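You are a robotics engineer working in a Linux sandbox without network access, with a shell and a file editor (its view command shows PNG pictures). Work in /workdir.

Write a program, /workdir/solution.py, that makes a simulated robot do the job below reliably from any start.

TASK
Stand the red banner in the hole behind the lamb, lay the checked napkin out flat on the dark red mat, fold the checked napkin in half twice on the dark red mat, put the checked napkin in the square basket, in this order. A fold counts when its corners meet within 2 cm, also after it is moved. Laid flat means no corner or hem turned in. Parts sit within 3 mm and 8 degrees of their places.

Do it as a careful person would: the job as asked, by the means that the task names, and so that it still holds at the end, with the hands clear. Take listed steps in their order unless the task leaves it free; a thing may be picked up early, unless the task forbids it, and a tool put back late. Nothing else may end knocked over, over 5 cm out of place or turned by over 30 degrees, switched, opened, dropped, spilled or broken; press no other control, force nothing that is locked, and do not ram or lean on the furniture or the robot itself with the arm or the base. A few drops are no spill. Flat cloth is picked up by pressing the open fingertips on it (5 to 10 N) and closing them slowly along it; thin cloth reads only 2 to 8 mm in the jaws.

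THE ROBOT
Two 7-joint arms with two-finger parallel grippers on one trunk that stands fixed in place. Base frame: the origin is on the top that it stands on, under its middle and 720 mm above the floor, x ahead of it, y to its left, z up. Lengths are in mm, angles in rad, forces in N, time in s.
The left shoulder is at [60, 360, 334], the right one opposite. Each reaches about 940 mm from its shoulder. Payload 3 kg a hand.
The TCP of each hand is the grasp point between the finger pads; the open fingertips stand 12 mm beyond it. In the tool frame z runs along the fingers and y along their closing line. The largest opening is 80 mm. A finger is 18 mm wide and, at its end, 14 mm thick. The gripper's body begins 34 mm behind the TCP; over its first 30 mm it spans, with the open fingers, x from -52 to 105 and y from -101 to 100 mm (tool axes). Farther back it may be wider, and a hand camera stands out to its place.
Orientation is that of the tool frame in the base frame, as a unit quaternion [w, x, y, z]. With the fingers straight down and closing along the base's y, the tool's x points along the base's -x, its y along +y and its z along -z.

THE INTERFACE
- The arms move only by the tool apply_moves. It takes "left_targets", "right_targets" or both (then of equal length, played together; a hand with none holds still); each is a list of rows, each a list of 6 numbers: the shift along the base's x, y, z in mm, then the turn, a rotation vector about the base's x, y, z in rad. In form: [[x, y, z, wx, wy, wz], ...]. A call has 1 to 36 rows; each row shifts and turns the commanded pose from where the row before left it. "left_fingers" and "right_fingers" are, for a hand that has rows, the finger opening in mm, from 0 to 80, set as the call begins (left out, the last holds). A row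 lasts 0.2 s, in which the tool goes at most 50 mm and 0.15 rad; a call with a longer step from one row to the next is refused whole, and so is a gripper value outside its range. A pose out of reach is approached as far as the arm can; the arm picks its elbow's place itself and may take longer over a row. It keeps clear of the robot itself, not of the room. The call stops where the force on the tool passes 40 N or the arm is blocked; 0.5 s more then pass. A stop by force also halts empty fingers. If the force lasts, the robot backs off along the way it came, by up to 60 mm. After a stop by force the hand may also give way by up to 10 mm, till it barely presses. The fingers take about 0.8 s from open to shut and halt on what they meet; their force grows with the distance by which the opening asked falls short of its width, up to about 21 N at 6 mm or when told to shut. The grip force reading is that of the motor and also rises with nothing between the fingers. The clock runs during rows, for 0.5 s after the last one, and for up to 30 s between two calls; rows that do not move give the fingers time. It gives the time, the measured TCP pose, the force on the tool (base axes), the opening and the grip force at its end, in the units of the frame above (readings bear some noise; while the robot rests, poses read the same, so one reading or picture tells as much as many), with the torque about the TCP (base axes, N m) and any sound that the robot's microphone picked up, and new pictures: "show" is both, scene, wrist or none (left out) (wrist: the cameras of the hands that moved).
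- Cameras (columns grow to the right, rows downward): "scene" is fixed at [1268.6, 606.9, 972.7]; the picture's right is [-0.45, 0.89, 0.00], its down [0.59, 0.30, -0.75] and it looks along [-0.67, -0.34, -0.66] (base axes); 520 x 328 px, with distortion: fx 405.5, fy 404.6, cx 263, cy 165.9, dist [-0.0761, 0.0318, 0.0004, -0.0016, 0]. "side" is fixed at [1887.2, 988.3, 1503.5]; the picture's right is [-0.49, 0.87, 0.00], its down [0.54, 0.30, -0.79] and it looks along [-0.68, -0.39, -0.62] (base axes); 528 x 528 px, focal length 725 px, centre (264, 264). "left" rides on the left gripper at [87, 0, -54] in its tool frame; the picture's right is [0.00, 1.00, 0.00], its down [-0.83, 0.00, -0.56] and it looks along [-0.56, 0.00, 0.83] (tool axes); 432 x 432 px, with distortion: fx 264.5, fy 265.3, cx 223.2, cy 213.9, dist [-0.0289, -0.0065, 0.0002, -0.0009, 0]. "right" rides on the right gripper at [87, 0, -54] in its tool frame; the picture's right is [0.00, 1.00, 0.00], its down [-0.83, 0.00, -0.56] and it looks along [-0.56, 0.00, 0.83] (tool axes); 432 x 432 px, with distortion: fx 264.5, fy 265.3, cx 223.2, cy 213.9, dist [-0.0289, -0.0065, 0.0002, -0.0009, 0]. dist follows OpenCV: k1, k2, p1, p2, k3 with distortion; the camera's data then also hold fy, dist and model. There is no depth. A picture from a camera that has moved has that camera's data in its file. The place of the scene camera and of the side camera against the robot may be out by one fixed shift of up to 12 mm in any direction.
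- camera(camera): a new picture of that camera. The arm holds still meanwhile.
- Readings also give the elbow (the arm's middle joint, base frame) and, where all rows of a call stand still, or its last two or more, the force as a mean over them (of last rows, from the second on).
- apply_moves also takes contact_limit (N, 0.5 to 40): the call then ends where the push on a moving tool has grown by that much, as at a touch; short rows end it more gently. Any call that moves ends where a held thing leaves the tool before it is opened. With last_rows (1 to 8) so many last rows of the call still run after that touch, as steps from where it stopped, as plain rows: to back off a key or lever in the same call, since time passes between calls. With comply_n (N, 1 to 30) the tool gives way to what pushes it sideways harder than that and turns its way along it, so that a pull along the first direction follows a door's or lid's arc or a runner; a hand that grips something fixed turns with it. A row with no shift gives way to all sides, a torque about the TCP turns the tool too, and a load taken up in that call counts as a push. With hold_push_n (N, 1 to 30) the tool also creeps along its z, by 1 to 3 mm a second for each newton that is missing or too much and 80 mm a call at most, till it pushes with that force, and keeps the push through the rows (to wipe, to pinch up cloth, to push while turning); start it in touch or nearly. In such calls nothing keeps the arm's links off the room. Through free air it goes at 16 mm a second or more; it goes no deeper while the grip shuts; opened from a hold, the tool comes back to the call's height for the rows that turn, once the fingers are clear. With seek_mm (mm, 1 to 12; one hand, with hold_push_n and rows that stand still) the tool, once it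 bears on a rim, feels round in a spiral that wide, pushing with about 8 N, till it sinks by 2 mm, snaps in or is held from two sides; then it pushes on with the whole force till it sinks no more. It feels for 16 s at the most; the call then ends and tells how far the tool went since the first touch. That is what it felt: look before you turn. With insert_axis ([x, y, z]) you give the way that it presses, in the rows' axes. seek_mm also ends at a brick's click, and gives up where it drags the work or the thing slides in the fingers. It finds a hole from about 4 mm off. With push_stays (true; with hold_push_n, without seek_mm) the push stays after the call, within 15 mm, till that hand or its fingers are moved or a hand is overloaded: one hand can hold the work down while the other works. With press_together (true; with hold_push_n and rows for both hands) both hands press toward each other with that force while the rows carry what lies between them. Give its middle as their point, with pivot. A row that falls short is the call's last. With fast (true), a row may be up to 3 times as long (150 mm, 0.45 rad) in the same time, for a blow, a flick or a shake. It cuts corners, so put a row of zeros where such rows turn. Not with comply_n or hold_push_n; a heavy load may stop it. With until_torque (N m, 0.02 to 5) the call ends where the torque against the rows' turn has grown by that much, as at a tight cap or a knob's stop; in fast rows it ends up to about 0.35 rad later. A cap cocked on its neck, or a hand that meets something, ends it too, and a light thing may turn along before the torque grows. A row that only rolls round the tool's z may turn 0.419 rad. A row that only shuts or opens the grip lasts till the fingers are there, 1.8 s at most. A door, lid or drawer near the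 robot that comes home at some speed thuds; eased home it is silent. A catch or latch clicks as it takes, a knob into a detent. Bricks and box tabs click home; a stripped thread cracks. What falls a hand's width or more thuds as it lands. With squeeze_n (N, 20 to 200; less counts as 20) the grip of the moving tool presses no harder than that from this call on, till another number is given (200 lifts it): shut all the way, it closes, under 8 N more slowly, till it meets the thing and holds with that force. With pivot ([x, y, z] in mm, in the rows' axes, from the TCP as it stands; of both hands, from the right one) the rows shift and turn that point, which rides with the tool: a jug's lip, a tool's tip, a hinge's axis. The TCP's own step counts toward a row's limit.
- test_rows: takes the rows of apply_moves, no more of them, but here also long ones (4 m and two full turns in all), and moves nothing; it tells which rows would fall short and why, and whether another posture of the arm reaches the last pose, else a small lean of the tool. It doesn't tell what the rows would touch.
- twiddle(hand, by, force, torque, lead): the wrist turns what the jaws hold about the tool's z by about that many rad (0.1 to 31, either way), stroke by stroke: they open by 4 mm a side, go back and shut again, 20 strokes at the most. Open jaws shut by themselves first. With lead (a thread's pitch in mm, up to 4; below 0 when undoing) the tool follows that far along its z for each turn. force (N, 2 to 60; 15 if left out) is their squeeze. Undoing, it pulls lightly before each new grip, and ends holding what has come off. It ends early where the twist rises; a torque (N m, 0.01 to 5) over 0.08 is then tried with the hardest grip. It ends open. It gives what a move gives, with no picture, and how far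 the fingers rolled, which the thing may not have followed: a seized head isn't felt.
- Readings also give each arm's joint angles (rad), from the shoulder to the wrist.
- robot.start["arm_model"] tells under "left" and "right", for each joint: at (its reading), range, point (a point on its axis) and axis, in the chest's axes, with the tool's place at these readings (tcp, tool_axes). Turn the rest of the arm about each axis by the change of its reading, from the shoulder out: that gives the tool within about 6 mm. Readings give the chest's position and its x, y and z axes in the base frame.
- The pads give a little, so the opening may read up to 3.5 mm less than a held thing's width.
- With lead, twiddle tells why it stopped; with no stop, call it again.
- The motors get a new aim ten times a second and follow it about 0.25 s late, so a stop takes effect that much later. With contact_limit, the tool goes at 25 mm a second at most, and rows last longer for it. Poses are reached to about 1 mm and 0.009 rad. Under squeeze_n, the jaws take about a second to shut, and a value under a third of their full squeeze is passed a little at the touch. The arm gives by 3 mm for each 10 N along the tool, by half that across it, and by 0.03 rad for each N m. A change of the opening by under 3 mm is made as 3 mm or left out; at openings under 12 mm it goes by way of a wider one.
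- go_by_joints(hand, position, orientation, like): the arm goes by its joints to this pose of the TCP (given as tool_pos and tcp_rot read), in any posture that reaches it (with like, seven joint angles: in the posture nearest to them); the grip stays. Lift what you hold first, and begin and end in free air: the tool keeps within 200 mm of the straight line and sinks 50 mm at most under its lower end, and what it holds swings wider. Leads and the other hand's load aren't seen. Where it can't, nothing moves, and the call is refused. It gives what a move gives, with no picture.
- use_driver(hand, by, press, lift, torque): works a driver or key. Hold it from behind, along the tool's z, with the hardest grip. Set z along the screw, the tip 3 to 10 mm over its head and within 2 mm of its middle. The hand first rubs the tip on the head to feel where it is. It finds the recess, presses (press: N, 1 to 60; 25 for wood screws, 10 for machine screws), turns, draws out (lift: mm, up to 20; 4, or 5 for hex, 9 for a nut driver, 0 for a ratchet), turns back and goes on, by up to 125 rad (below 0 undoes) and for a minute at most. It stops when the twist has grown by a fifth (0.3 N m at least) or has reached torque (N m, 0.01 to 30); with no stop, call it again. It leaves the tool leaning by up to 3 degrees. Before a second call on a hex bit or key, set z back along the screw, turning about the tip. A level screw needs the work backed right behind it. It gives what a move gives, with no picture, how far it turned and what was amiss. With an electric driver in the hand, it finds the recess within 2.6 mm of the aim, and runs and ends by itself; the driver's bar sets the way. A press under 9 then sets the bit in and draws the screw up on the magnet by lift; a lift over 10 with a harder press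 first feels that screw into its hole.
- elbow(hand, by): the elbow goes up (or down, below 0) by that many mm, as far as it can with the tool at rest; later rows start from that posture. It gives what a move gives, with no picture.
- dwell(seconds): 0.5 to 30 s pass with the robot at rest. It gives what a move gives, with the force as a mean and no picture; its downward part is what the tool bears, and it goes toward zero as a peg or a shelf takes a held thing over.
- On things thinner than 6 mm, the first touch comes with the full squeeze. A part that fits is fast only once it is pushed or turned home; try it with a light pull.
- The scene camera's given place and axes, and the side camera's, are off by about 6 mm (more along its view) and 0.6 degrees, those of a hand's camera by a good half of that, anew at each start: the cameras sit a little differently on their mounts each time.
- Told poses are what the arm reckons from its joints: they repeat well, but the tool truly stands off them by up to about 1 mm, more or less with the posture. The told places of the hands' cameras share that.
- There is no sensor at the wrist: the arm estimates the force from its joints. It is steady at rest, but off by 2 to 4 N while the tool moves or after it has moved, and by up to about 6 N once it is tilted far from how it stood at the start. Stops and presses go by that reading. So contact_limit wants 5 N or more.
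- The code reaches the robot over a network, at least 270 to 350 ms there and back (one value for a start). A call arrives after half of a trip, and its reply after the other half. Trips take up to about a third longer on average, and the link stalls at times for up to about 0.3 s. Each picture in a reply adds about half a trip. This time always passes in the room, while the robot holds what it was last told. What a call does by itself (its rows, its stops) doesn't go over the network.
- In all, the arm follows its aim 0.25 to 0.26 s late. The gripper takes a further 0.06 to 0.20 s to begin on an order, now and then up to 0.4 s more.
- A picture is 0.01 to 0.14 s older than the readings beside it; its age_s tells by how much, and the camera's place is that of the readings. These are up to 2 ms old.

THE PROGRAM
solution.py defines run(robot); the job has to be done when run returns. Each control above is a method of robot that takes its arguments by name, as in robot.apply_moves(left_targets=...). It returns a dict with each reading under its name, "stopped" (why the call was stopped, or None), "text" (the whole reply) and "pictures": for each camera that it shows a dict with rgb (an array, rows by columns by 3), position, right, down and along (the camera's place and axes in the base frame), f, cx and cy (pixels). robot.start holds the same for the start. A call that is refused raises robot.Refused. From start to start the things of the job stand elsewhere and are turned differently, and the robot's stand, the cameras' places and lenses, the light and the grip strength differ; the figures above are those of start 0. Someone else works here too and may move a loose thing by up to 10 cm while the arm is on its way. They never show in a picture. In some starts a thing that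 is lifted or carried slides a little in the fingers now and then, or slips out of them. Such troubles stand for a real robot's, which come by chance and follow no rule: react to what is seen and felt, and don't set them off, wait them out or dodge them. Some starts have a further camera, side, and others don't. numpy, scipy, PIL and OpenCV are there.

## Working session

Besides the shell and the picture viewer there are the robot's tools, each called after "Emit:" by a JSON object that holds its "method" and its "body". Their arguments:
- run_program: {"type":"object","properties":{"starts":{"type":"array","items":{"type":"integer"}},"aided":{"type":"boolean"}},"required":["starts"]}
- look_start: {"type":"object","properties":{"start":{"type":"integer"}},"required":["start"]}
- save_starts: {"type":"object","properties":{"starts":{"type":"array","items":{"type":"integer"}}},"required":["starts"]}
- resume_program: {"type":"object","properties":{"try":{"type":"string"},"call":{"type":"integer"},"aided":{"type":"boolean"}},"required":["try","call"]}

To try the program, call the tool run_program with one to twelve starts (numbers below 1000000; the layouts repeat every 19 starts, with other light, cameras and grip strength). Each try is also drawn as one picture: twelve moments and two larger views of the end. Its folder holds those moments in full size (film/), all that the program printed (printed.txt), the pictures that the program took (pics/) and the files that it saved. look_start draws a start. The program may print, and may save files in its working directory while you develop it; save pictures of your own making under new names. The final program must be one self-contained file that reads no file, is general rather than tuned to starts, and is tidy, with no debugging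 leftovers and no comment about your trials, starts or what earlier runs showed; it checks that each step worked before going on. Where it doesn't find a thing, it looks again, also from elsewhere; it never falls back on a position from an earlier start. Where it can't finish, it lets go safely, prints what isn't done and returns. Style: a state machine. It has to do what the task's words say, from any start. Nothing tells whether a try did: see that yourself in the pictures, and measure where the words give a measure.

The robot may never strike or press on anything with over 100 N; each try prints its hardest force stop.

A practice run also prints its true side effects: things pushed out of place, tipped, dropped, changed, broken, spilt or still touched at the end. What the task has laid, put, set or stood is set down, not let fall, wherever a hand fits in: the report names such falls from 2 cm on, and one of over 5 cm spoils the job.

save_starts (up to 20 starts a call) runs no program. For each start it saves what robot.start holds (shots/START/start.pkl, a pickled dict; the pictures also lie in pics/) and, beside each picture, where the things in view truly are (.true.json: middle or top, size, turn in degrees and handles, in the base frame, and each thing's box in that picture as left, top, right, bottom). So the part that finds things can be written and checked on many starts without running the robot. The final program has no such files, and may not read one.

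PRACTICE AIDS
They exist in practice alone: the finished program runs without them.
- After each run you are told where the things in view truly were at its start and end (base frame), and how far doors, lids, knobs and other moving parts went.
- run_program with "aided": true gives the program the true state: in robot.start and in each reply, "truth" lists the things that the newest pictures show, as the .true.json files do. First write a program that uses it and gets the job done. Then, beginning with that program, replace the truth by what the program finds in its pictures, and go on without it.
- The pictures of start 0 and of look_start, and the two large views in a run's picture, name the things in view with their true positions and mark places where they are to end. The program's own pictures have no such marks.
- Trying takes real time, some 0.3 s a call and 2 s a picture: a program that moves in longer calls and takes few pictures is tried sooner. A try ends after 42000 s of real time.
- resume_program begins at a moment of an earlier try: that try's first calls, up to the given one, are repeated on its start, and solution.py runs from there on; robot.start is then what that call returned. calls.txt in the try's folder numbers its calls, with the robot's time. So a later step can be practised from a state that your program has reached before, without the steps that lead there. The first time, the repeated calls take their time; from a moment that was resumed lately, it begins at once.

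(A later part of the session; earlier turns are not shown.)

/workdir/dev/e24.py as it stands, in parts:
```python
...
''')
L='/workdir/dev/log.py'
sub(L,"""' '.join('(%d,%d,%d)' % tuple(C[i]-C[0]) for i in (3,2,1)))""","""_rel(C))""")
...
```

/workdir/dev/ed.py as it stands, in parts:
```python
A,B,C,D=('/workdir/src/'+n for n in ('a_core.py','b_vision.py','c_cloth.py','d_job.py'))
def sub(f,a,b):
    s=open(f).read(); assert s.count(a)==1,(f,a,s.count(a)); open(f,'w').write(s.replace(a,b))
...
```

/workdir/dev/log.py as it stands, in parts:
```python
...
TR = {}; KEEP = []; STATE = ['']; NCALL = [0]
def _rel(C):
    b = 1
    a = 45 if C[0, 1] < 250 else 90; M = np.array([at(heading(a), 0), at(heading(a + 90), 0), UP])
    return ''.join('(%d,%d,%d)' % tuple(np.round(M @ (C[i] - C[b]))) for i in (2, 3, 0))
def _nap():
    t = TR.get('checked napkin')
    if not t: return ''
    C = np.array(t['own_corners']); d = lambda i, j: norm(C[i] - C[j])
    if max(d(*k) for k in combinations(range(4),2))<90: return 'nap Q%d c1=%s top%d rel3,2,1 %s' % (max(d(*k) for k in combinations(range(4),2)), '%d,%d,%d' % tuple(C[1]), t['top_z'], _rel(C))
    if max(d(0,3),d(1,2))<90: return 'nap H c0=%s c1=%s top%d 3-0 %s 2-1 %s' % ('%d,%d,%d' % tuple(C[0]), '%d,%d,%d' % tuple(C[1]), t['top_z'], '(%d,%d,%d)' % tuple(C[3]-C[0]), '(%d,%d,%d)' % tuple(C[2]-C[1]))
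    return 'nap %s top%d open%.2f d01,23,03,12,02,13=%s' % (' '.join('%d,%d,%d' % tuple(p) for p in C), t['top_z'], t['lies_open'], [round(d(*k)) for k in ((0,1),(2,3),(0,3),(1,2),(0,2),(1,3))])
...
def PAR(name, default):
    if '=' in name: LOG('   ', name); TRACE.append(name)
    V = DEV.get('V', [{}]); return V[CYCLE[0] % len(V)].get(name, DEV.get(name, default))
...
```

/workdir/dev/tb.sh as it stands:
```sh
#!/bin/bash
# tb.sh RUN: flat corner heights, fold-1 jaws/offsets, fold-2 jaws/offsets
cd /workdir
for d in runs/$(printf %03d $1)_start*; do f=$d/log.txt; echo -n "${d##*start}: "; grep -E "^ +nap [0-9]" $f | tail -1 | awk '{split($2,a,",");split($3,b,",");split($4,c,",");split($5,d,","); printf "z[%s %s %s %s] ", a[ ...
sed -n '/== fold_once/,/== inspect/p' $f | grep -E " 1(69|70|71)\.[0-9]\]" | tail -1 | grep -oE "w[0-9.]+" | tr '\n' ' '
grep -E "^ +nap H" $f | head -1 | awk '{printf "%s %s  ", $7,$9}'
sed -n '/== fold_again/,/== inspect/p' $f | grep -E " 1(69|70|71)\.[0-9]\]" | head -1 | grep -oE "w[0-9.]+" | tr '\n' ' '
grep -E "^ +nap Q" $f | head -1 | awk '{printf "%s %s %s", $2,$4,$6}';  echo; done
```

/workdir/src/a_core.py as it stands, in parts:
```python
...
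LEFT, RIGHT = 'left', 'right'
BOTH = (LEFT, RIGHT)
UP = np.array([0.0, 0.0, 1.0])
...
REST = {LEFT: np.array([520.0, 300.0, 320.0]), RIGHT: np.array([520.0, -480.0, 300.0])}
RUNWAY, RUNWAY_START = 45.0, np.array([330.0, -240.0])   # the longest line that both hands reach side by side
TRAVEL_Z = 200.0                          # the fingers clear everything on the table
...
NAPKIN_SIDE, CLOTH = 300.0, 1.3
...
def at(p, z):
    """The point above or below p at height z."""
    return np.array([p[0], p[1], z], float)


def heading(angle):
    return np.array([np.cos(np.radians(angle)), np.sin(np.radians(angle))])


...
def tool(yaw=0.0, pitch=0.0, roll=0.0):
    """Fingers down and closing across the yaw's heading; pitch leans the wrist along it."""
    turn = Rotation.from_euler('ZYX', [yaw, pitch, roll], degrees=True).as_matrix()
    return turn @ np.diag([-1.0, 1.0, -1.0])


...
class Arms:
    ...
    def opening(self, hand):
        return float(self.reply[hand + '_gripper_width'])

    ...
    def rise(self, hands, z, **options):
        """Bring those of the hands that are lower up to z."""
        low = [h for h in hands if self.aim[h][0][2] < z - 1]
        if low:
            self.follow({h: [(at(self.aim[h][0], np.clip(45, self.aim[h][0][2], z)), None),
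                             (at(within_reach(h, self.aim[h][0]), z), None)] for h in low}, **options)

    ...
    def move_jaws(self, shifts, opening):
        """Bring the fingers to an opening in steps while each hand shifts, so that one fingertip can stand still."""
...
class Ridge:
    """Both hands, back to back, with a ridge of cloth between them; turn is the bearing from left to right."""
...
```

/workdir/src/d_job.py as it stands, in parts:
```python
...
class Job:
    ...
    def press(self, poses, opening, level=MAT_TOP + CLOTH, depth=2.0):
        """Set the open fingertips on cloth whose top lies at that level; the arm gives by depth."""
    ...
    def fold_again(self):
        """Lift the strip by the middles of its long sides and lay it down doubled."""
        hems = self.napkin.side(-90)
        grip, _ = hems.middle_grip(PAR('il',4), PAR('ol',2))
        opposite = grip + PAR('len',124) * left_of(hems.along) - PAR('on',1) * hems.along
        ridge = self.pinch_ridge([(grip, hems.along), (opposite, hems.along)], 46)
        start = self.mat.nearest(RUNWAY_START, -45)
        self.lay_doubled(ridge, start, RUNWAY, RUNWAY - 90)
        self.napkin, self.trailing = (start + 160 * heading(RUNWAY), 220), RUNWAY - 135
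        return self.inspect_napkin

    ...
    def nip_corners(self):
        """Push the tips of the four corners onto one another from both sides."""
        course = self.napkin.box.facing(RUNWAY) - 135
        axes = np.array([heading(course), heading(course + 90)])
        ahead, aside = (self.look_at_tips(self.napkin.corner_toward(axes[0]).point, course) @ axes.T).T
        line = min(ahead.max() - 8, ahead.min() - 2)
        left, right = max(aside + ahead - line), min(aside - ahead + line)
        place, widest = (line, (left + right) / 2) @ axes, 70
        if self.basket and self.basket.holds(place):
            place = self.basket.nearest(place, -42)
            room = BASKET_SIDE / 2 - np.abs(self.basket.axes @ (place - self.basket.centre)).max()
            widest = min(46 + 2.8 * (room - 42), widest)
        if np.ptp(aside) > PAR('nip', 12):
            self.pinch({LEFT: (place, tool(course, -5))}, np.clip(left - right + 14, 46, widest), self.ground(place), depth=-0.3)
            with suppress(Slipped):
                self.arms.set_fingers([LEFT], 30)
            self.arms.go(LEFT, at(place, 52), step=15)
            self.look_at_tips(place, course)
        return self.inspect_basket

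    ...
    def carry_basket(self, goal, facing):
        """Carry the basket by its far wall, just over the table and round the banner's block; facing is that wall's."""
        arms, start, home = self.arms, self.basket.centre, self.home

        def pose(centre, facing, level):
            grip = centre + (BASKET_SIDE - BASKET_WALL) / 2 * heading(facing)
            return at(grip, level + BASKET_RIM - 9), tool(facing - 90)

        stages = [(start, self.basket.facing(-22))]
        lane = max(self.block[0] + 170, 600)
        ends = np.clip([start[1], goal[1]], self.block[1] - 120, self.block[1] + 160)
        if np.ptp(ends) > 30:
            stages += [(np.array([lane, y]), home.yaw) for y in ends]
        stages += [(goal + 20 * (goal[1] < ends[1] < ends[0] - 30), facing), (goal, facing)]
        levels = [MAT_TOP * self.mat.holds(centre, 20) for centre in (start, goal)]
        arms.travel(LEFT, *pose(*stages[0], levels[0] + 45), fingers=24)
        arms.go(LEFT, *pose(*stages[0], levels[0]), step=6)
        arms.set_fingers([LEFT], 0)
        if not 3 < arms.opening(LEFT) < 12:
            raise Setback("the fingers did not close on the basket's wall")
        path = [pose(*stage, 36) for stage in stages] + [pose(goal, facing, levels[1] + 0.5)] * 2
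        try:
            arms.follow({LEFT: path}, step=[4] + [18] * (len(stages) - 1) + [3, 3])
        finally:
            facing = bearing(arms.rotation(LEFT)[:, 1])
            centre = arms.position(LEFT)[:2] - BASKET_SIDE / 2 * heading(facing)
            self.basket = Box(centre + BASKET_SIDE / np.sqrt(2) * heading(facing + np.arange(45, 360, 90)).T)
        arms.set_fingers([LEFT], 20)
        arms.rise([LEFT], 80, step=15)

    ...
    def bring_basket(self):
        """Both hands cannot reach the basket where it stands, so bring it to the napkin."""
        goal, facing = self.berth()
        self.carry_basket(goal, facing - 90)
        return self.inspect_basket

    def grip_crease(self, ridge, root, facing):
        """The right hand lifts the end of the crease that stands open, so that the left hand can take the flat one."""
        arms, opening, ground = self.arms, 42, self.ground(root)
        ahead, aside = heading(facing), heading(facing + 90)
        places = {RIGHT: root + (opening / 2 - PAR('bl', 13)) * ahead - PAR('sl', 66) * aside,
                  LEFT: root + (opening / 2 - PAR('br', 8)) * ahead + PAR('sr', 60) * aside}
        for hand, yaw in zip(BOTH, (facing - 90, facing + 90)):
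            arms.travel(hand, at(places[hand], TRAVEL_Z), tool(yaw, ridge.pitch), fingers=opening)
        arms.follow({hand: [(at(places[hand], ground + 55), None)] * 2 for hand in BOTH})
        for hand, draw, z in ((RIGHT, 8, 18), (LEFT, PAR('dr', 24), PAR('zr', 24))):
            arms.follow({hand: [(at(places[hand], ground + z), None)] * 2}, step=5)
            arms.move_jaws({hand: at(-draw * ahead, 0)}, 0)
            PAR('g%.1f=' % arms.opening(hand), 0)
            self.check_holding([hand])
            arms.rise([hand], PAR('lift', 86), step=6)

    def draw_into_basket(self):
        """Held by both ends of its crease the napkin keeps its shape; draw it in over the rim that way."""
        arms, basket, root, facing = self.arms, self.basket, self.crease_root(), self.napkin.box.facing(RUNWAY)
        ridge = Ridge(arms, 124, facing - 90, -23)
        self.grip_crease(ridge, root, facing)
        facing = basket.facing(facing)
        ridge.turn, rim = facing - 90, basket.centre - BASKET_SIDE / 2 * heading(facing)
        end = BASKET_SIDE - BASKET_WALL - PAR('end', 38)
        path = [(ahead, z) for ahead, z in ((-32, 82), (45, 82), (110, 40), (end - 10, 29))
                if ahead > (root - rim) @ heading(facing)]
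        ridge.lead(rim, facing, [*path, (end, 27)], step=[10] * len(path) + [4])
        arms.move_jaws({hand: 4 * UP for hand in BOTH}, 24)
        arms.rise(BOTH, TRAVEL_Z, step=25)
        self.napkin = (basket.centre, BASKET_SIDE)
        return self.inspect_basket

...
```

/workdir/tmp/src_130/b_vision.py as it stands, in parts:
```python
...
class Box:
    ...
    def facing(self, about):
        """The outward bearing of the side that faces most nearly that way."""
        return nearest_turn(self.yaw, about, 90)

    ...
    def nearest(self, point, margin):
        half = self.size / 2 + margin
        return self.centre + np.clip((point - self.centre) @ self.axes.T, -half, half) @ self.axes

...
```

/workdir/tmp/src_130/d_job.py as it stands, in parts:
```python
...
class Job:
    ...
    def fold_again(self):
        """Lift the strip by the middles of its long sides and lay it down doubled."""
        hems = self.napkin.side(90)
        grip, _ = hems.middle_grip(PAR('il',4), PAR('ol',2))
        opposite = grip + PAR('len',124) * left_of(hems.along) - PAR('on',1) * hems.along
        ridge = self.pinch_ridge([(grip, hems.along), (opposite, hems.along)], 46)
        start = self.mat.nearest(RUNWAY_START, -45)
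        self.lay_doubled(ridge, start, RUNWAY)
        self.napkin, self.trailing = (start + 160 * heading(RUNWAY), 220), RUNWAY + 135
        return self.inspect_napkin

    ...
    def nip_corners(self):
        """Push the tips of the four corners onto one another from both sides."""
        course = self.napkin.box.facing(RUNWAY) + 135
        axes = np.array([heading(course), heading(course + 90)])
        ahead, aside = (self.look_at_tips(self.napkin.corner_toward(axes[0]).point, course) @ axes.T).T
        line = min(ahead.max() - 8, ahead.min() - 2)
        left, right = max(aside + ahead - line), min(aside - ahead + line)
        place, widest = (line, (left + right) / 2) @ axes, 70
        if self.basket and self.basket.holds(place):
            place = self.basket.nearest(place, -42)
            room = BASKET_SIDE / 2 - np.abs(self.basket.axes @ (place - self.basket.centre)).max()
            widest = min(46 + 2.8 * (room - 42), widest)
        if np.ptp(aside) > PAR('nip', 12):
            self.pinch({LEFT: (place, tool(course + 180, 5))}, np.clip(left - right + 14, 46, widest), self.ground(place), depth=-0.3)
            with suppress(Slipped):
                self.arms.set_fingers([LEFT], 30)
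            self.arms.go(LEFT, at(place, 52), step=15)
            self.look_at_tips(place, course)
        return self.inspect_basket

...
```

```bash
cd /workdir; cp src/c_cloth.py tmp/c.py; cp tmp/src_130/* src/; cp tmp/c.py src/c_cloth.py; cd dev; cat > e32.py <<'EOF'
from ed import *
sub(A,"RUNWAY, RUNWAY_START = 45.0, np.array([330.0, -240.0])","RUNWAY, RUNWAY_START = 217.0, np.array([635.0, 150.0])")
sub(D,"start = self.mat.nearest(RUNWAY_START, -45)","start = np.minimum(RUNWAY_START, self.mat.centre + (240, 245))")
sub(D,"220), RUNWAY + 135","220), RUNWAY - 135")
sub(D,"self.napkin.box.facing(RUNWAY) + 135","self.napkin.box.facing(RUNWAY) - 135")
sub(D,"ahead, aside = heading(facing), heading(facing + 90)","ahead, aside = heading(facing), heading(facing - 90)")
sub(D,"zip(BOTH, (facing - 90, facing + 90))","zip(BOTH, (facing + 90, facing - 90))")
sub(D,"Ridge(arms, 124, facing - 90, -23)","Ridge(arms, 124, facing - 270, -23)")
sub(D,"ridge.turn, rim = facing - 90,","ridge.turn, rim = facing - 270,")
sub(D,"self.carry_basket(goal, facing - 90)","self.carry_basket(goal, facing - 180)")
sub(D,"stages = [(start, self.basket.facing(-22))]","stages = [(start, self.basket.facing(18))]")
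sub(D,"        stages += [(goal + 20 * (goal[1] < ends[1] < ends[0] - 30), facing), (goal, facing)]\n","        stages.append((goal, facing))\n")
sub(D,"path = [pose(*stage, 36) for","path = [pose(*stage, PAR('bh', 50)) for")
sub(D,"self.block[1] - 120,","self.block[1] - 170,")
EOF
PYTHONPATH=. python3 e32.py; cd ..; sed -i 's/a = 45 if C\[0, 1\] < 250 else 90; M = np.array(\[at(heading(a), 0), at(heading(a + 90), 0), UP\])/a = RUNWAY if C[0, 1] < 300 else 180; M = np.array([at(heading(a), 0), at(heading(a - 90), 0), UP])/' dev/log.py; ./mk.sh "{'stop':{'shake_out_napkin':1,'open_napkin':1,'spread_napkin':3,'draw_into_basket':3},'on':0,'nip':-1,'pics':['draw_into_basket']}"; python3 - <<'EOF'
import cv2
a=cv2.imread('/workdir/start0/pics/000_side.png'); cv2.imwrite('/workdir/tmp/m.png',cv2.resize(a[90:400,60:460],None,fx=2,fy=2))
EOF
```

```text
(no output)
```

View /workdir/tmp/m.png

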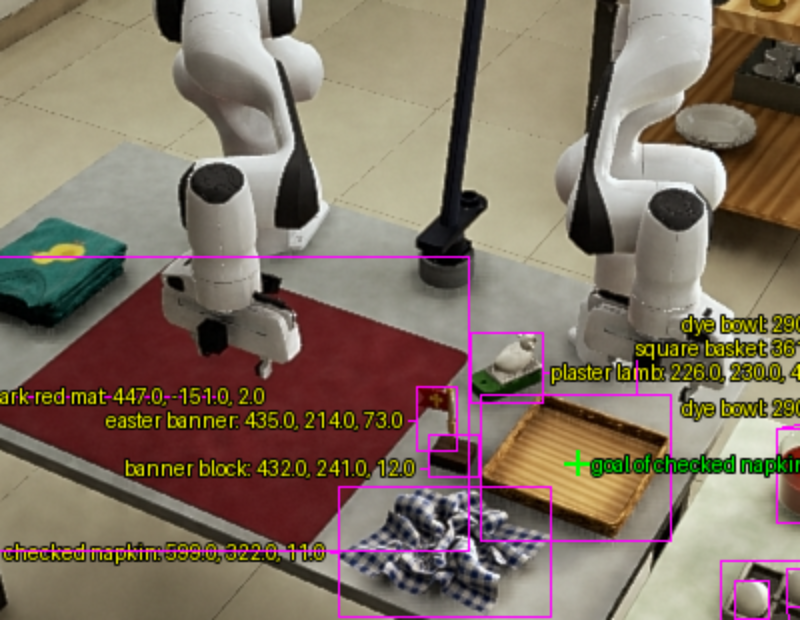

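Emit:
{"method": "run_program", "body": {"starts": [236,237,238,239,240,241], "aided": true}}

```text
start 236: the program ran to its end; ended at 474 s after 145 calls; force stops 0; side effects: none; picture: runs/136_start236/film.png
truly, at the start (base frame, mm): plaster lamb middle [288.0, 199.0, 40.0], turned 172.0 degrees; easter banner middle [464.0, 207.0, 73.0], turned -57.0 degrees; checked napkin middle [599.0, 322.0, 11.0], its own corners [[504.0, 440.0, 1.0], [507.0, 224.0, 1.0], [690.0, 192.0, 1.0], [683.0, 427.0, 1.0]], 48% lying open; dark red mat top [413.0, -155.0, 4.0], turned -89.0 degrees; square basket top [361.0, 413.0, 5.0], turned -90.0 degrees; square basket middle [361.0, 413.0, 15.0], turned -90.0 degrees; banner block middle [449.0, 230.0, 12.0], turned -57.0 degrees; white egg middle [546.0, 742.0, 71.0], turned 0.0 degrees; dark red mat middle [413.0, -155.0, 2.0], turned -89.0 degrees; white egg middle [494.0, 794.0, 71.0], turned 0.0 degrees
truly, at the end (base frame, mm): plaster lamb middle [288.0, 199.0, 40.0], turned 173.0 degrees; easter banner middle [357.0, 183.0, 71.0], turned -26.0 degrees; checked napkin middle [344.0, 414.0, 9.0], its own corners [[422.0, 489.0, 23.0], [420.0, 468.0, 6.0], [425.0, 457.0, 6.0], [422.0, 483.0, 8.0]], 27% lying open; dark red mat top [413.0, -155.0, 4.0], turned -89.0 degrees; square basket top [361.0, 412.0, 5.0], turned -90.0 degrees; square basket middle [361.0, 412.0, 15.0], turned -90.0 degrees; banner block middle [451.0, 229.0, 12.0], turned -58.0 degrees; small t-shirt middle [369.0, -584.0, 52.0], its own corners (two of the hem, then the upper outer ends) [[479.0, -559.0, 55.0], [476.0, -634.0, 49.0], [397.0, -651.0, 51.0], [400.0, -521.0, 52.0]], the middle of its top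 edge [480.0, -582.0, 51.0], 29% lying open; folded t-shirt middle [376.0, -582.0, 31.0], turned -89.0 degrees; folded t-shirt middle [387.0, -589.0, 10.0], turned -91.0 degrees; white egg middle [546.0, 742.0, 71.0], turned 0.0 degrees; dye bowl middle [290.0, 750.0, 80.0], turned 0.0 degrees; white egg middle [494.0, 794.0, 71.0], turned 0.0 degrees; boiled egg tray middle [520.0, 820.0, 50.0], turned 90.0 degrees
find plan [0.48] fetc [0.77] spre [1.00] smoo [1.00] fold [0.53/10,11] fold [0.27/20(-14,-12,0)(-16,0,0)(-19,6,0)] s0=0.27/20 s0=0.27/27 nip_ [0.27/27] brin [0.27/27] g4.2= g2.1= draw Ul [0.27/34(-6,-13,0)(-8,4,1)(-6,20,5)] s0=0.27/34 s26=0.27/36 nip_ Ul [0.27/36] retu [0.27/36(-5,-11,0)(-2,15,2)(-2,21,17)] t=474 real 746

start 237: the program ran to its end; ended at 479 s after 148 calls; force stops 0; side effects: none; picture: runs/136_start237/film.png
truly, at the start (base frame, mm): plaster lamb middle [278.0, 445.0, 40.0], turned 171.0 degrees; easter banner middle [438.0, 410.0, 73.0], turned -93.0 degrees; checked napkin middle [599.0, 522.0, 11.0], its own corners [[504.0, 640.0, 1.0], [507.0, 424.0, 1.0], [690.0, 392.0, 1.0], [683.0, 627.0, 1.0]], 48% lying open; dark red mat top [394.0, 48.0, 4.0], turned -92.0 degrees; square basket top [361.0, 613.0, 5.0], turned -90.0 degrees; dye bowl middle [290.0, 950.0, 80.0], turned 0.0 degrees; dark red mat middle [394.0, 48.0, 2.0], turned -92.0 degrees; square basket middle [361.0, 613.0, 15.0], turned -90.0 degrees; dye bowl middle [290.0, 1120.0, 80.0], turned 0.0 degrees
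truly, at the end (base frame, mm): plaster lamb middle [277.0, 444.0, 40.0], turned 171.0 degrees; easter banner middle [347.0, 447.0, 71.0], turned 20.0 degrees; checked napkin middle [335.0, 612.0, 9.0], its own corners [[422.0, 682.0, 6.0], [416.0, 658.0, 6.0], [420.0, 653.0, 7.0], [421.0, 670.0, 6.0]], 27% lying open; dark red mat top [394.0, 48.0, 4.0], turned -92.0 degrees; square basket top [358.0, 609.0, 5.0], turned -90.0 degrees; square basket middle [358.0, 609.0, 15.0], turned -90.0 degrees; banner block middle [439.0, 437.0, 12.0], turned -93.0 degrees; small t-shirt middle [369.0, -385.0, 52.0], its own corners (two of the hem, then the upper outer ends) [[479.0, -360.0, 55.0], [476.0, -435.0, 49.0], [397.0, -452.0, 51.0], [399.0, -322.0, 52.0]], the middle of its top edge [480.0, -383.0, 50.0], 28% lying open; folded t-shirt middle [376.0, -382.0, 31.0], turned -89.0 degrees; folded t-shirt middle [387.0, -390.0, 10.0], turned -91.0 degrees; white egg middle [546.0, 942.0, 71.0], turned 0.0 degrees; dye bowl middle [290.0, 950.0, 80.0], turned 0.0 degrees; white egg middle [494.0, 994.0, 71.0], turned 0.0 degrees
find plan Ul [0.48] fetc [0.76] spre [0.99] smoo [1.00] fold [0.51/6,10] fold [0.27/19(-16,-10,0)(-19,-5,0)(-17,5,0)] s0=0.27/19 s0=0.26/23 nip_ Ul [0.26/23] brin [0.26/23] g5.3= g2.0= draw Ul [0.27/25(-5,-5,0)(-8,5,0)(-9,19,0)] s0=0.27/25 s0=0.27/30 nip_ Ul [0.27/30] retu [0.27/29(-4,-5,1)(-5,12,0)(-6,24,0)] t=479 real 786

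start 238: the program ran to its end; ended at 491 s after 156 calls; force stops 0; side effects: none; picture: runs/136_start238/film.png
truly, at the start (base frame, mm): plaster lamb middle [241.0, 214.0, 40.0], turned 162.0 degrees; easter banner middle [447.0, 212.0, 73.0], turned -98.0 degrees; checked napkin middle [599.0, 322.0, 11.0], its own corners [[504.0, 440.0, 1.0], [507.0, 224.0, 1.0], [690.0, 192.0, 1.0], [683.0, 427.0, 1.0]], 48% lying open; dark red mat top [405.0, -152.0, 4.0], turned -91.0 degrees; square basket top [361.0, 413.0, 5.0], turned -90.0 degrees; square basket middle [361.0, 413.0, 15.0], turned -90.0 degrees; dark red mat middle [405.0, -152.0, 2.0], turned -91.0 degrees; banner block middle [451.0, 239.0, 12.0], turned -98.0 degrees; white egg middle [546.0, 742.0, 71.0], turned 0.0 degrees
truly, at the end (base frame, mm): plaster lamb middle [242.0, 214.0, 40.0], turned 162.0 degrees; easter banner middle [304.0, 182.0, 71.0], turned -42.0 degrees; checked napkin middle [352.0, 419.0, 8.0], its own corners [[429.0, 493.0, 11.0], [426.0, 481.0, 6.0], [428.0, 475.0, 6.0], [432.0, 479.0, 9.0]], 26% lying open; dark red mat top [405.0, -152.0, 4.0], turned -91.0 degrees; square basket top [360.0, 412.0, 5.0], turned -90.0 degrees; square basket middle [360.0, 412.0, 15.0], turned -90.0 degrees; banner block middle [450.0, 238.0, 12.0], turned -97.0 degrees; small t-shirt middle [369.0, -584.0, 52.0], its own corners (two of the hem, then the upper outer ends) [[479.0, -559.0, 55.0], [476.0, -634.0, 49.0], [397.0, -651.0, 51.0], [400.0, -521.0, 52.0]], the middle of its top edge [480.0, -582.0, 51.0], 29% lying open; folded t-shirt middle [376.0, -582.0, 31.0], turned -89.0 degrees; folded t-shirt middle [387.0, -589.0, 10.0], turned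 -91.0 degrees; white egg middle [546.0, 742.0, 71.0], turned 0.0 degrees; dye bowl middle [290.0, 750.0, 80.0], turned 0.0 degrees; white egg middle [494.0, 794.0, 71.0], turned 0.0 degrees
return_basket: stopped in row 20 (left hand): the held thing left the tool
find plan [0.48] fetc [0.75] spre [0.98] smoo [1.00] fold [0.52/5,11] fold [0.27/19(-14,-7,0)(-17,0,0)(-16,10,0)] s0=0.27/19 s0=0.27/23 nip_ [0.27/23] brin [0.27/23] g4.0= g2.2= draw Ul [0.27/15(-1,-5,1)(-1,-2,1)(-1,9,7)] s0=0.27/15 s0=0.27/12 nip_ Ul [0.27/12] retu [0.27/18(-2,-6,0)(-7,-3,3)(-6,11,5)] retu [0.26/19(-2,-6,0)(-6,-2,3)(-3,12,5)] t=490 real 778

start 239: the program ran to its end; ended at 489 s after 147 calls; force stops 0; side effects: none; picture: runs/136_start239/film.png
truly, at the start (base frame, mm): plaster lamb middle [214.0, 226.0, 40.0], turned 154.0 degrees; easter banner middle [355.0, 222.0, 73.0], turned -94.0 degrees; checked napkin middle [599.0, 322.0, 11.0], its own corners [[504.0, 440.0, 1.0], [507.0, 224.0, 1.0], [690.0, 192.0, 1.0], [683.0, 427.0, 1.0]], 48% lying open; dark red mat top [414.0, -150.0, 4.0], turned -90.0 degrees; square basket top [361.0, 413.0, 5.0], turned -90.0 degrees; square basket middle [361.0, 413.0, 15.0], turned -90.0 degrees; dark red mat middle [414.0, -150.0, 2.0], turned -90.0 degrees; white egg middle [546.0, 742.0, 71.0], turned 0.0 degrees; dye bowl middle [290.0, 750.0, 80.0], turned 0.0 degrees; white egg middle [494.0, 794.0, 71.0], turned 0.0 degrees; banner block middle [357.0, 249.0, 12.0], turned -94.0 degrees; boiled egg tray middle [520.0, 820.0, 50.0], turned 90.0 degrees; white egg middle [546.0, 846.0, 71.0], turned 0.0 degrees
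truly, at the end (base frame, mm): plaster lamb middle [214.0, 226.0, 40.0], turned 154.0 degrees; easter banner middle [275.0, 188.0, 71.0], turned -41.0 degrees; checked napkin middle [348.0, 423.0, 9.0], its own corners [[424.0, 502.0, 6.0], [433.0, 477.0, 6.0], [432.0, 471.0, 6.0], [431.0, 474.0, 7.0]], 28% lying open; dark red mat top [414.0, -150.0, 4.0], turned -90.0 degrees; square basket top [363.0, 416.0, 5.0], turned -90.0 degrees; square basket middle [363.0, 416.0, 15.0], turned -90.0 degrees; banner block middle [357.0, 249.0, 12.0], turned -94.0 degrees; small t-shirt middle [369.0, -584.0, 52.0], its own corners (two of the hem, then the upper outer ends) [[479.0, -559.0, 55.0], [476.0, -634.0, 49.0], [397.0, -651.0, 51.0], [400.0, -521.0, 52.0]], the middle of its top edge [480.0, -582.0, 51.0], 29% lying open; folded t-shirt middle [376.0, -582.0, 31.0], turned -89.0 degrees; folded t-shirt middle [387.0, -589.0, 10.0], turned -91.0 degrees; white egg middle [546.0, 742.0, 71.0], turned 0.0 degrees; dye bowl middle [290.0, 750.0, 80.0], turned 0.0 degrees; white egg middle [494.0, 794.0, 71.0], turned 0.0 degrees; boiled egg tray middle [520.0, 820.0, 50.0], turned 90.0 degrees
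find plan Ul [0.48] fetc [0.77] spre [1.00] smoo [1.00] fold [0.52/11,13] fold [0.25/17(-7,-14,0)(-9,-6,0)(-14,2,0)] s0=0.25/17 s0=0.25/22 nip_ [0.25/22] brin [0.25/22] g4.0= g2.0= draw Ul [0.28/48(1,-7,0)(2,-4,4)(18,38,0)] s0=0.28/48 s24=0.28/33 nip_ Ul [0.28/33] retu [0.28/32(1,-6,0)(2,-3,1)(9,25,0)] t=489 real 814

start 240: the program ran to its end; ended at 408 s after 133 calls; force stops 0; side effects: napkin basket was pushed out of place; picture: runs/136_start240/film.png
truly, at the start (base frame, mm): plaster lamb middle [257.0, 237.0, 40.0], turned 166.0 degrees; easter banner middle [459.0, 201.0, 73.0], turned -88.0 degrees; checked napkin middle [599.0, 322.0, 11.0], its own corners [[504.0, 440.0, 1.0], [507.0, 224.0, 1.0], [690.0, 192.0, 1.0], [683.0, 427.0, 1.0]], 48% lying open; dark red mat top [417.0, -155.0, 4.0], turned -90.0 degrees; square basket top [361.0, 413.0, 5.0], turned -90.0 degrees; square basket middle [361.0, 413.0, 15.0], turned -90.0 degrees; banner block middle [457.0, 228.0, 12.0], turned -87.0 degrees; dark red mat middle [417.0, -155.0, 2.0], turned -90.0 degrees; dye bowl middle [290.0, 750.0, 80.0], turned 0.0 degrees; white egg middle [546.0, 742.0, 71.0], turned 0.0 degrees
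truly, at the end (base frame, mm): plaster lamb middle [257.0, 238.0, 40.0], turned 167.0 degrees; easter banner middle [324.0, 214.0, 71.0], turned -31.0 degrees; checked napkin middle [325.0, -161.0, 13.0], its own corners [[312.0, -44.0, 10.0], [356.0, -71.0, 10.0], [364.0, -79.0, 11.0], [357.0, -62.0, 12.0]], 30% lying open; dark red mat top [417.0, -155.0, 4.0], turned -90.0 degrees; square basket top [329.0, -165.0, 9.0], turned -51.0 degrees; square basket middle [329.0, -165.0, 19.0], turned -51.0 degrees; dark red mat middle [417.0, -155.0, 2.0], turned -90.0 degrees; small t-shirt middle [369.0, -584.0, 52.0], its own corners (two of the hem, then the upper outer ends) [[479.0, -559.0, 55.0], [476.0, -634.0, 49.0], [397.0, -651.0, 51.0], [400.0, -521.0, 52.0]], the middle of its top edge [480.0, -582.0, 51.0], 29% lying open; folded t-shirt middle [376.0, -582.0, 31.0], turned -89.0 degrees; folded t-shirt middle [387.0, -589.0, 10.0], turned -91.0 degrees
draw_into_basket: the left hand fell short of its aim
inspect_basket: the left hand fell short of its aim
inspect_basket: the left hand fell short of its aim
inspect_basket: the left hand fell short of its aim
Giving up: inspect_basket does not succeed.
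Not done: put the napkin in the basket.
find plan [0.48] fetc [0.76] spre [1.00] smoo [1.00] fold [0.51/7,10] fold [0.28/16(-10,-9,0)(-9,5,0)(-10,7,0)] s0=0.28/16 s0=0.27/19 nip_ [0.27/19] brin [0.27/19] g2.2= g1.8= draw [0.30/63(-2,-11,1)(-6,7,2)(19,48,0)] [0.30/63] [0.30/63] t=408 real 663

start 241: the program ran to its end; ended at 469 s after 144 calls; force stops 0; side effects: none; picture: runs/136_start241/film.png
truly, at the start (base frame, mm): plaster lamb middle [285.0, 226.0, 40.0], turned -171.0 degrees; easter banner middle [445.0, 206.0, 73.0], turned -69.0 degrees; checked napkin middle [599.0, 322.0, 11.0], its own corners [[504.0, 440.0, 1.0], [507.0, 224.0, 1.0], [690.0, 192.0, 1.0], [683.0, 427.0, 1.0]], 48% lying open; dark red mat top [447.0, -157.0, 4.0], turned -90.0 degrees; square basket top [361.0, 413.0, 5.0], turned -90.0 degrees; square basket middle [361.0, 413.0, 15.0], turned -90.0 degrees; dark red mat middle [447.0, -157.0, 2.0], turned -90.0 degrees; white egg middle [546.0, 742.0, 71.0], turned 0.0 degrees; banner block middle [435.0, 232.0, 12.0], turned -69.0 degrees; white egg middle [494.0, 794.0, 71.0], turned 0.0 degrees; dye bowl middle [290.0, 750.0, 80.0], turned 0.0 degrees; boiled egg tray middle [520.0, 820.0, 50.0], turned 90.0 degrees
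truly, at the end (base frame, mm): plaster lamb middle [285.0, 226.0, 40.0], turned -171.0 degrees; easter banner middle [355.0, 223.0, 71.0], turned -22.0 degrees; checked napkin middle [341.0, 415.0, 9.0], its own corners [[424.0, 493.0, 16.0], [411.0, 470.0, 6.0], [422.0, 453.0, 6.0], [424.0, 481.0, 7.0]], 27% lying open; dark red mat top [447.0, -157.0, 4.0], turned -90.0 degrees; square basket top [360.0, 413.0, 5.0], turned -90.0 degrees; square basket middle [360.0, 413.0, 15.0], turned -90.0 degrees; banner block middle [436.0, 231.0, 12.0], turned -69.0 degrees; small t-shirt middle [369.0, -584.0, 52.0], its own corners (two of the hem, then the upper outer ends) [[479.0, -559.0, 55.0], [476.0, -634.0, 49.0], [397.0, -651.0, 51.0], [400.0, -521.0, 52.0]], the middle of its top edge [480.0, -582.0, 51.0], 29% lying open; folded t-shirt middle [376.0, -582.0, 31.0], turned -89.0 degrees; folded t-shirt middle [387.0, -589.0, 10.0], turned -91.0 degrees; white egg middle [546.0, 742.0, 71.0], turned 0.0 degrees; dye bowl middle [290.0, 750.0, 80.0], turned 0.0 degrees; white egg middle [494.0, 794.0, 71.0], turned 0.0 degrees; dark red mat middle [447.0, -157.0, 2.0], turned -90.0 degrees; boiled egg tray middle [520.0, 820.0, 50.0], turned 90.0 degrees
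find plan [0.48] fetc [0.77] spre [1.00] smoo [1.00] fold [0.52/10,35] fold [0.28/23(-14,-16,0)(-16,-2,0)(-13,8,0)] s0=0.28/23 s0=0.28/34 nip_ [0.28/34] brin [0.28/34] g3.2= g2.2= draw Ul [0.27/38(-10,-18,0)(-13,0,0)(-12,20,4)] s0=0.27/38 s0=0.27/41 nip_ Ul [0.27/41] retu [0.27/41(-11,-17,0)(-13,11,1)(-13,23,10)] t=469 real 781
```

```bash
cd /workdir; for d in runs/106_* runs/101_*; do echo -n "${d##*start} "; tail -1 $d/printed.txt | sed 's/find.*fold \[0.2/[0.2/' | cut -c1-130; done; grep -n "def tow" -A24 tmp/src_106/d_job.py | cut -c1-150; grep -n "def tow" -A3 tmp/src_070/d_job.py; cd dev; python3 iv.py 106 130 -2: 5
```

```text
196 {low:0} [0.26/16] s0=0.26/39 n0=0.26/42 s0=0.26/42 n0=0.25/43 tow_ [0.25/43] t=362 real 644
197 {low:1} [0.27/16] s0=0.19/27 n0=0.20/27 s0=0.20/27 n0=0.19/33 tow_ [0.19/33] [0.19/33] t=373 real 652
198 {low:0} [0.28/21] s19=0.28/21 n0=0.26/10 s19=0.26/24 n0=0.25/11 s0=0.25/11 n0=0.25/13 tow_ [0.25/13] t=371 real 663
199 {low:1} [0.26/20] s13=0.26/30 n9=0.26/27 s9=0.26/27 n12=0.25/29 tow_ [0.25/29] t=366 real 658
200 {low:0} [0.27/20] s20=0.27/20 n0=0.26/16 s0=0.22/26 n0=0.22/24 s0=0.22/24 n0=0.21/22 tow_ [0.21/22] [0.21/22] t=375 real 656
201 {low:1} [0.27/17] s19=0.26/24 n0=0.25/25 s0=0.25/25 n0=0.26/21 tow_ [0.26/21] t=371 real 678
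202 {low:0} [0.27/14] s16=0.27/14 n0=0.26/18 s0=0.26/9 n0=0.25/9 s0=0.25/9 n0=0.26/10 tow_ [0.26/10] t=365 real 628
203 {low:1} find plan [0.48] fetc [0.72] spre [0.99] smoo [1.00] fold [0.36/9,24] t=221 real 285
204 {low:0} [0.28/22] s25=0.26/33 n20=0.25/22 s20=0.25/22 n14=0.24/17 tow_ [0.24/17] t=362 real 627
205 {low:1} [0.28/22] s20=0.28/22 n0=0.27/13 s18=0.26/35 n0=0.24/25 s0=0.24/25 n0=0.25/25 tow_ [0.25/25] t=359 real 626
206 {low:0} [0.28/24] s23=0.28/24 n9=0.27/10 s16=0.22/26 n0=0.21/10 s0=0.21/10 n0=0.21/12 tow_ [0.21/12] [0.21/12] t=420 real 667
207 {low:1} [0.26/25] s25=0.26/25 n16=0.26/17 s0=0.23/33 n0=0.21/31 s0=0.21/31 n0=0.21/30 tow_ [0.21/30] [0.21/30] t=389 real 687
190 {bite:8} [0.28/29] s29=0.28/29 n10=0.27/13 s21=0.26/27 n0=0.25/16 s15=0.26/21 n0=0.26/16 tow_ [0.26/16] t=377 real 542
191 {bite:14} [0.27/30] s29=0.27/30 n14=0.28/28 s20=0.25/28 n0=0.26/15 s16=0.26/27 n0=0.26/22 tow_ [0.26/22] [0.26/22] shak [0.26/22] 
192 {bite:8,mt:0} [0.28/28] s16=0.26/16 n11=0.25/16 s9=0.26/8 n0=0.26/7 tow_ [0.26/7] [0.26/7] shak [0.26/7] shak [0.26/7] shak [0.26/
193 {bite:8} [0.26/13] s0=0.26/13 n0=0.26/10 s13=0.20/32 n0=0.19/28 s0=0.20/17 n12=0.19/16 tow_ [0.19/16] [0.19/16] shak [0.21/15,50] 
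194 {bite:14} [0.26/14] s12=0.26/14 n0=0.26/13 s0=0.20/41 n0=0.18/27 s14=0.19/45 n0=0.19/42 tow_ [0.19/42] [0.19/42] shak [0.19/19] sh
195 {bite:8,mt:0} [0.26/22] s15=0.26/23 n13=0.25/23 s13=0.27/23 n10=0.26/23 tow_ [0.26/23] [0.26/23] shak [0.26/23] shak [0.26/23] sha
458:    def tow_to_basket(self):
459-        """Take the four corners together, tow the napkin round the banner's block and draw it in over the rim."""
460-        arms = self.arms
461-        basket = self.basket = self.search('the basket', find_basket)
462-        course = self.napkin.box.yaw + 135
463-        place = self.napkin.corner_toward(heading(course)).point
464-        napkin = self.look_at_corner(place, course + 180, arms.travel)
465-        if np.ptp(napkin.tips(course) @ heading(course + 90)) > 16:
466-            napkin = self.nip_corners(napkin, course, course + 180)
467-        start = napkin.nose(course, PAR('nose',72)) + 9 * heading(course)
468-        self.gather(start, tool(course + 180))
469-        arms.rise([LEFT], 26, step=4, picture=True)
470-        self.check_holding([LEFT])
471-        goal, entry = basket.centre + (PAR('gx',-54), -28) @ basket.axes, basket.yaw + 21
472-
473-        def before(distance):
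474-            return goal + distance * heading(entry)
475-
476-        gate = before(262)
477-        lane = [start, start + (-10, 30), start + (10, 60), start + (70, 70), (LANE_X - 40, start[1] + 80),
478-                (LANE_X, start[1] + 140), (LANE_X, gate[1] - 60), (LANE_X - 20, gate[1]), gate + (30, 8), gate]
479-        arms.follow({LEFT: [(at(p, 26), tool(course + 180)) for p, course in towing(lane, course)]}, step=16)
480-        self.check_holding([LEFT])
481-        descent = (((228, 70), (155, 70), (108, 62), (60, 50), (20, 36), (0, 20)), ((235, 30), (212, 52), (140, 52), (100, 46), (50, 40), (20, 32)
482-        arms.follow({LEFT: [(at(before(distance), z), tool(entry, 5)) for distance, z in descent]}, step=10)
349:    def tow_to_basket(self):
350-        """Tow the napkin by its last crease, so that its layers stay together, and draw it in over the rim."""
351-        arms = self.arms
352-        self.basket = self.search('the basket', find_basket)
```

View /workdir/tmp/m.png

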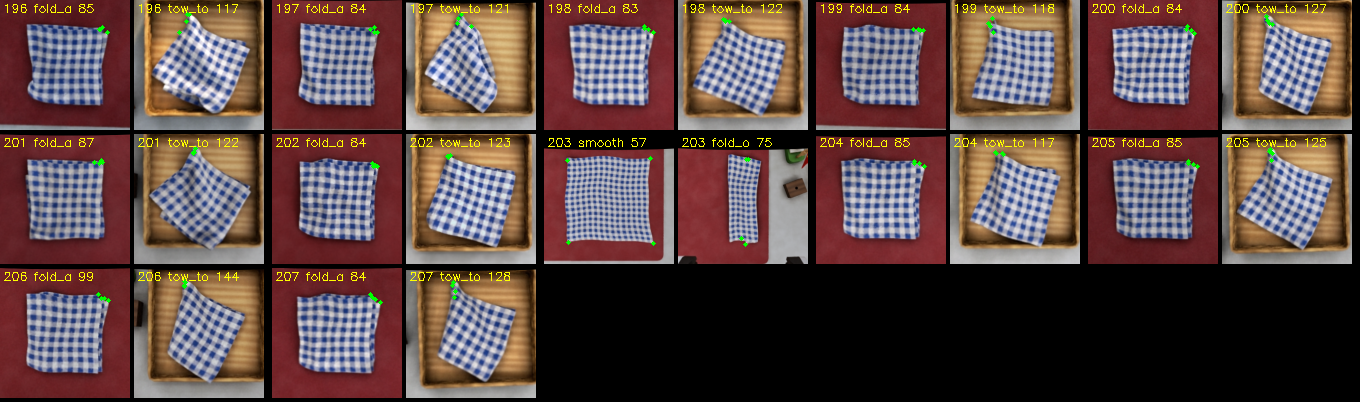

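```bash
cd /workdir; cp -r src tmp/src_136; cp tmp/src_130/* src/; cp tmp/c.py src/c_cloth.py; python3 - <<'EOF'
import re
s=open('/workdir/dev/log.py').read()
i=s.index('def _rel'); j=s.index('def _nap')
s=s[:i]+'''def _rel(C):
    a = 45 if C[0, 1] < 250 else 90; M = np.array([at(heading(a), 0), at(heading(a + 90), 0), UP])
    return ''.join('(%d,%d,%d)' % tuple(np.round(M @ (C[i] - C[0]))) for i in (3, 2, 1))
'''+s[j:]
open('/workdir/dev/log.py','w').write(s)
EOF
cd dev; ./tb.sh 136 | cut -c1-60; cat > e33.py <<'EOF'
from ed import *
sub(D,"""            PAR('g%.1f=' % arms.opening(hand), 0)
""","""            if arms.opening(hand) < 1.2:
                yaw, roll = (facing - 90, -2) if hand == LEFT else (facing + 90, 2)
                arms.rise([hand], 50)
                self.press({hand: (places[hand], tool(yaw, ridge.pitch, roll))}, opening, ground + 1.5 * CLOTH)
                arms.move_jaws({hand: at(-opening / 2 * ahead, 0)}, 0)
                PAR('pin=', 0)
            PAR('g%.1f=' % arms.opening(hand), 0)
""")
EOF
PYTHONPATH=. python3 e33.py; cd ..; ./mk.sh "{'stop':{'shake_out_napkin':1,'open_napkin':1,'spread_napkin':3,'draw_into_basket':3,'return_basket':1},'first':242%19,'R':[{'on':9},{'on':12},{'on':9,'len':134}],'pics':['draw_into_basket']}"
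```

```text
236: z[5 13 5 5] w1.8 w2.4 (-8,-6,0) (-7,-4,-7)  w2.4 w1.8 Q
237: z[5 5 5 5] w2.0 w2.0 (-5,-9,0) (-4,-5,0)  w2.4 w1.8 Q19
238: z[5 5 5 5] w2.0 w2.2 (-8,-7,0) (-5,-2,0)  w2.5 w1.8 Q19
239: z[5 17 5 5] w2.0 w2.4 (-9,-7,0) (-5,-2,-12)  w2.4 w3.6 
240: z[5 8 5 5] w2.0 w2.0 (-9,-5,0) (-3,-6,-1)  w3.6 w1.8 Q1
241: z[5 30 8 5] w2.2 w2.2 (-7,-7,0) (-18,12,-28)  w3.6 w1.8
```

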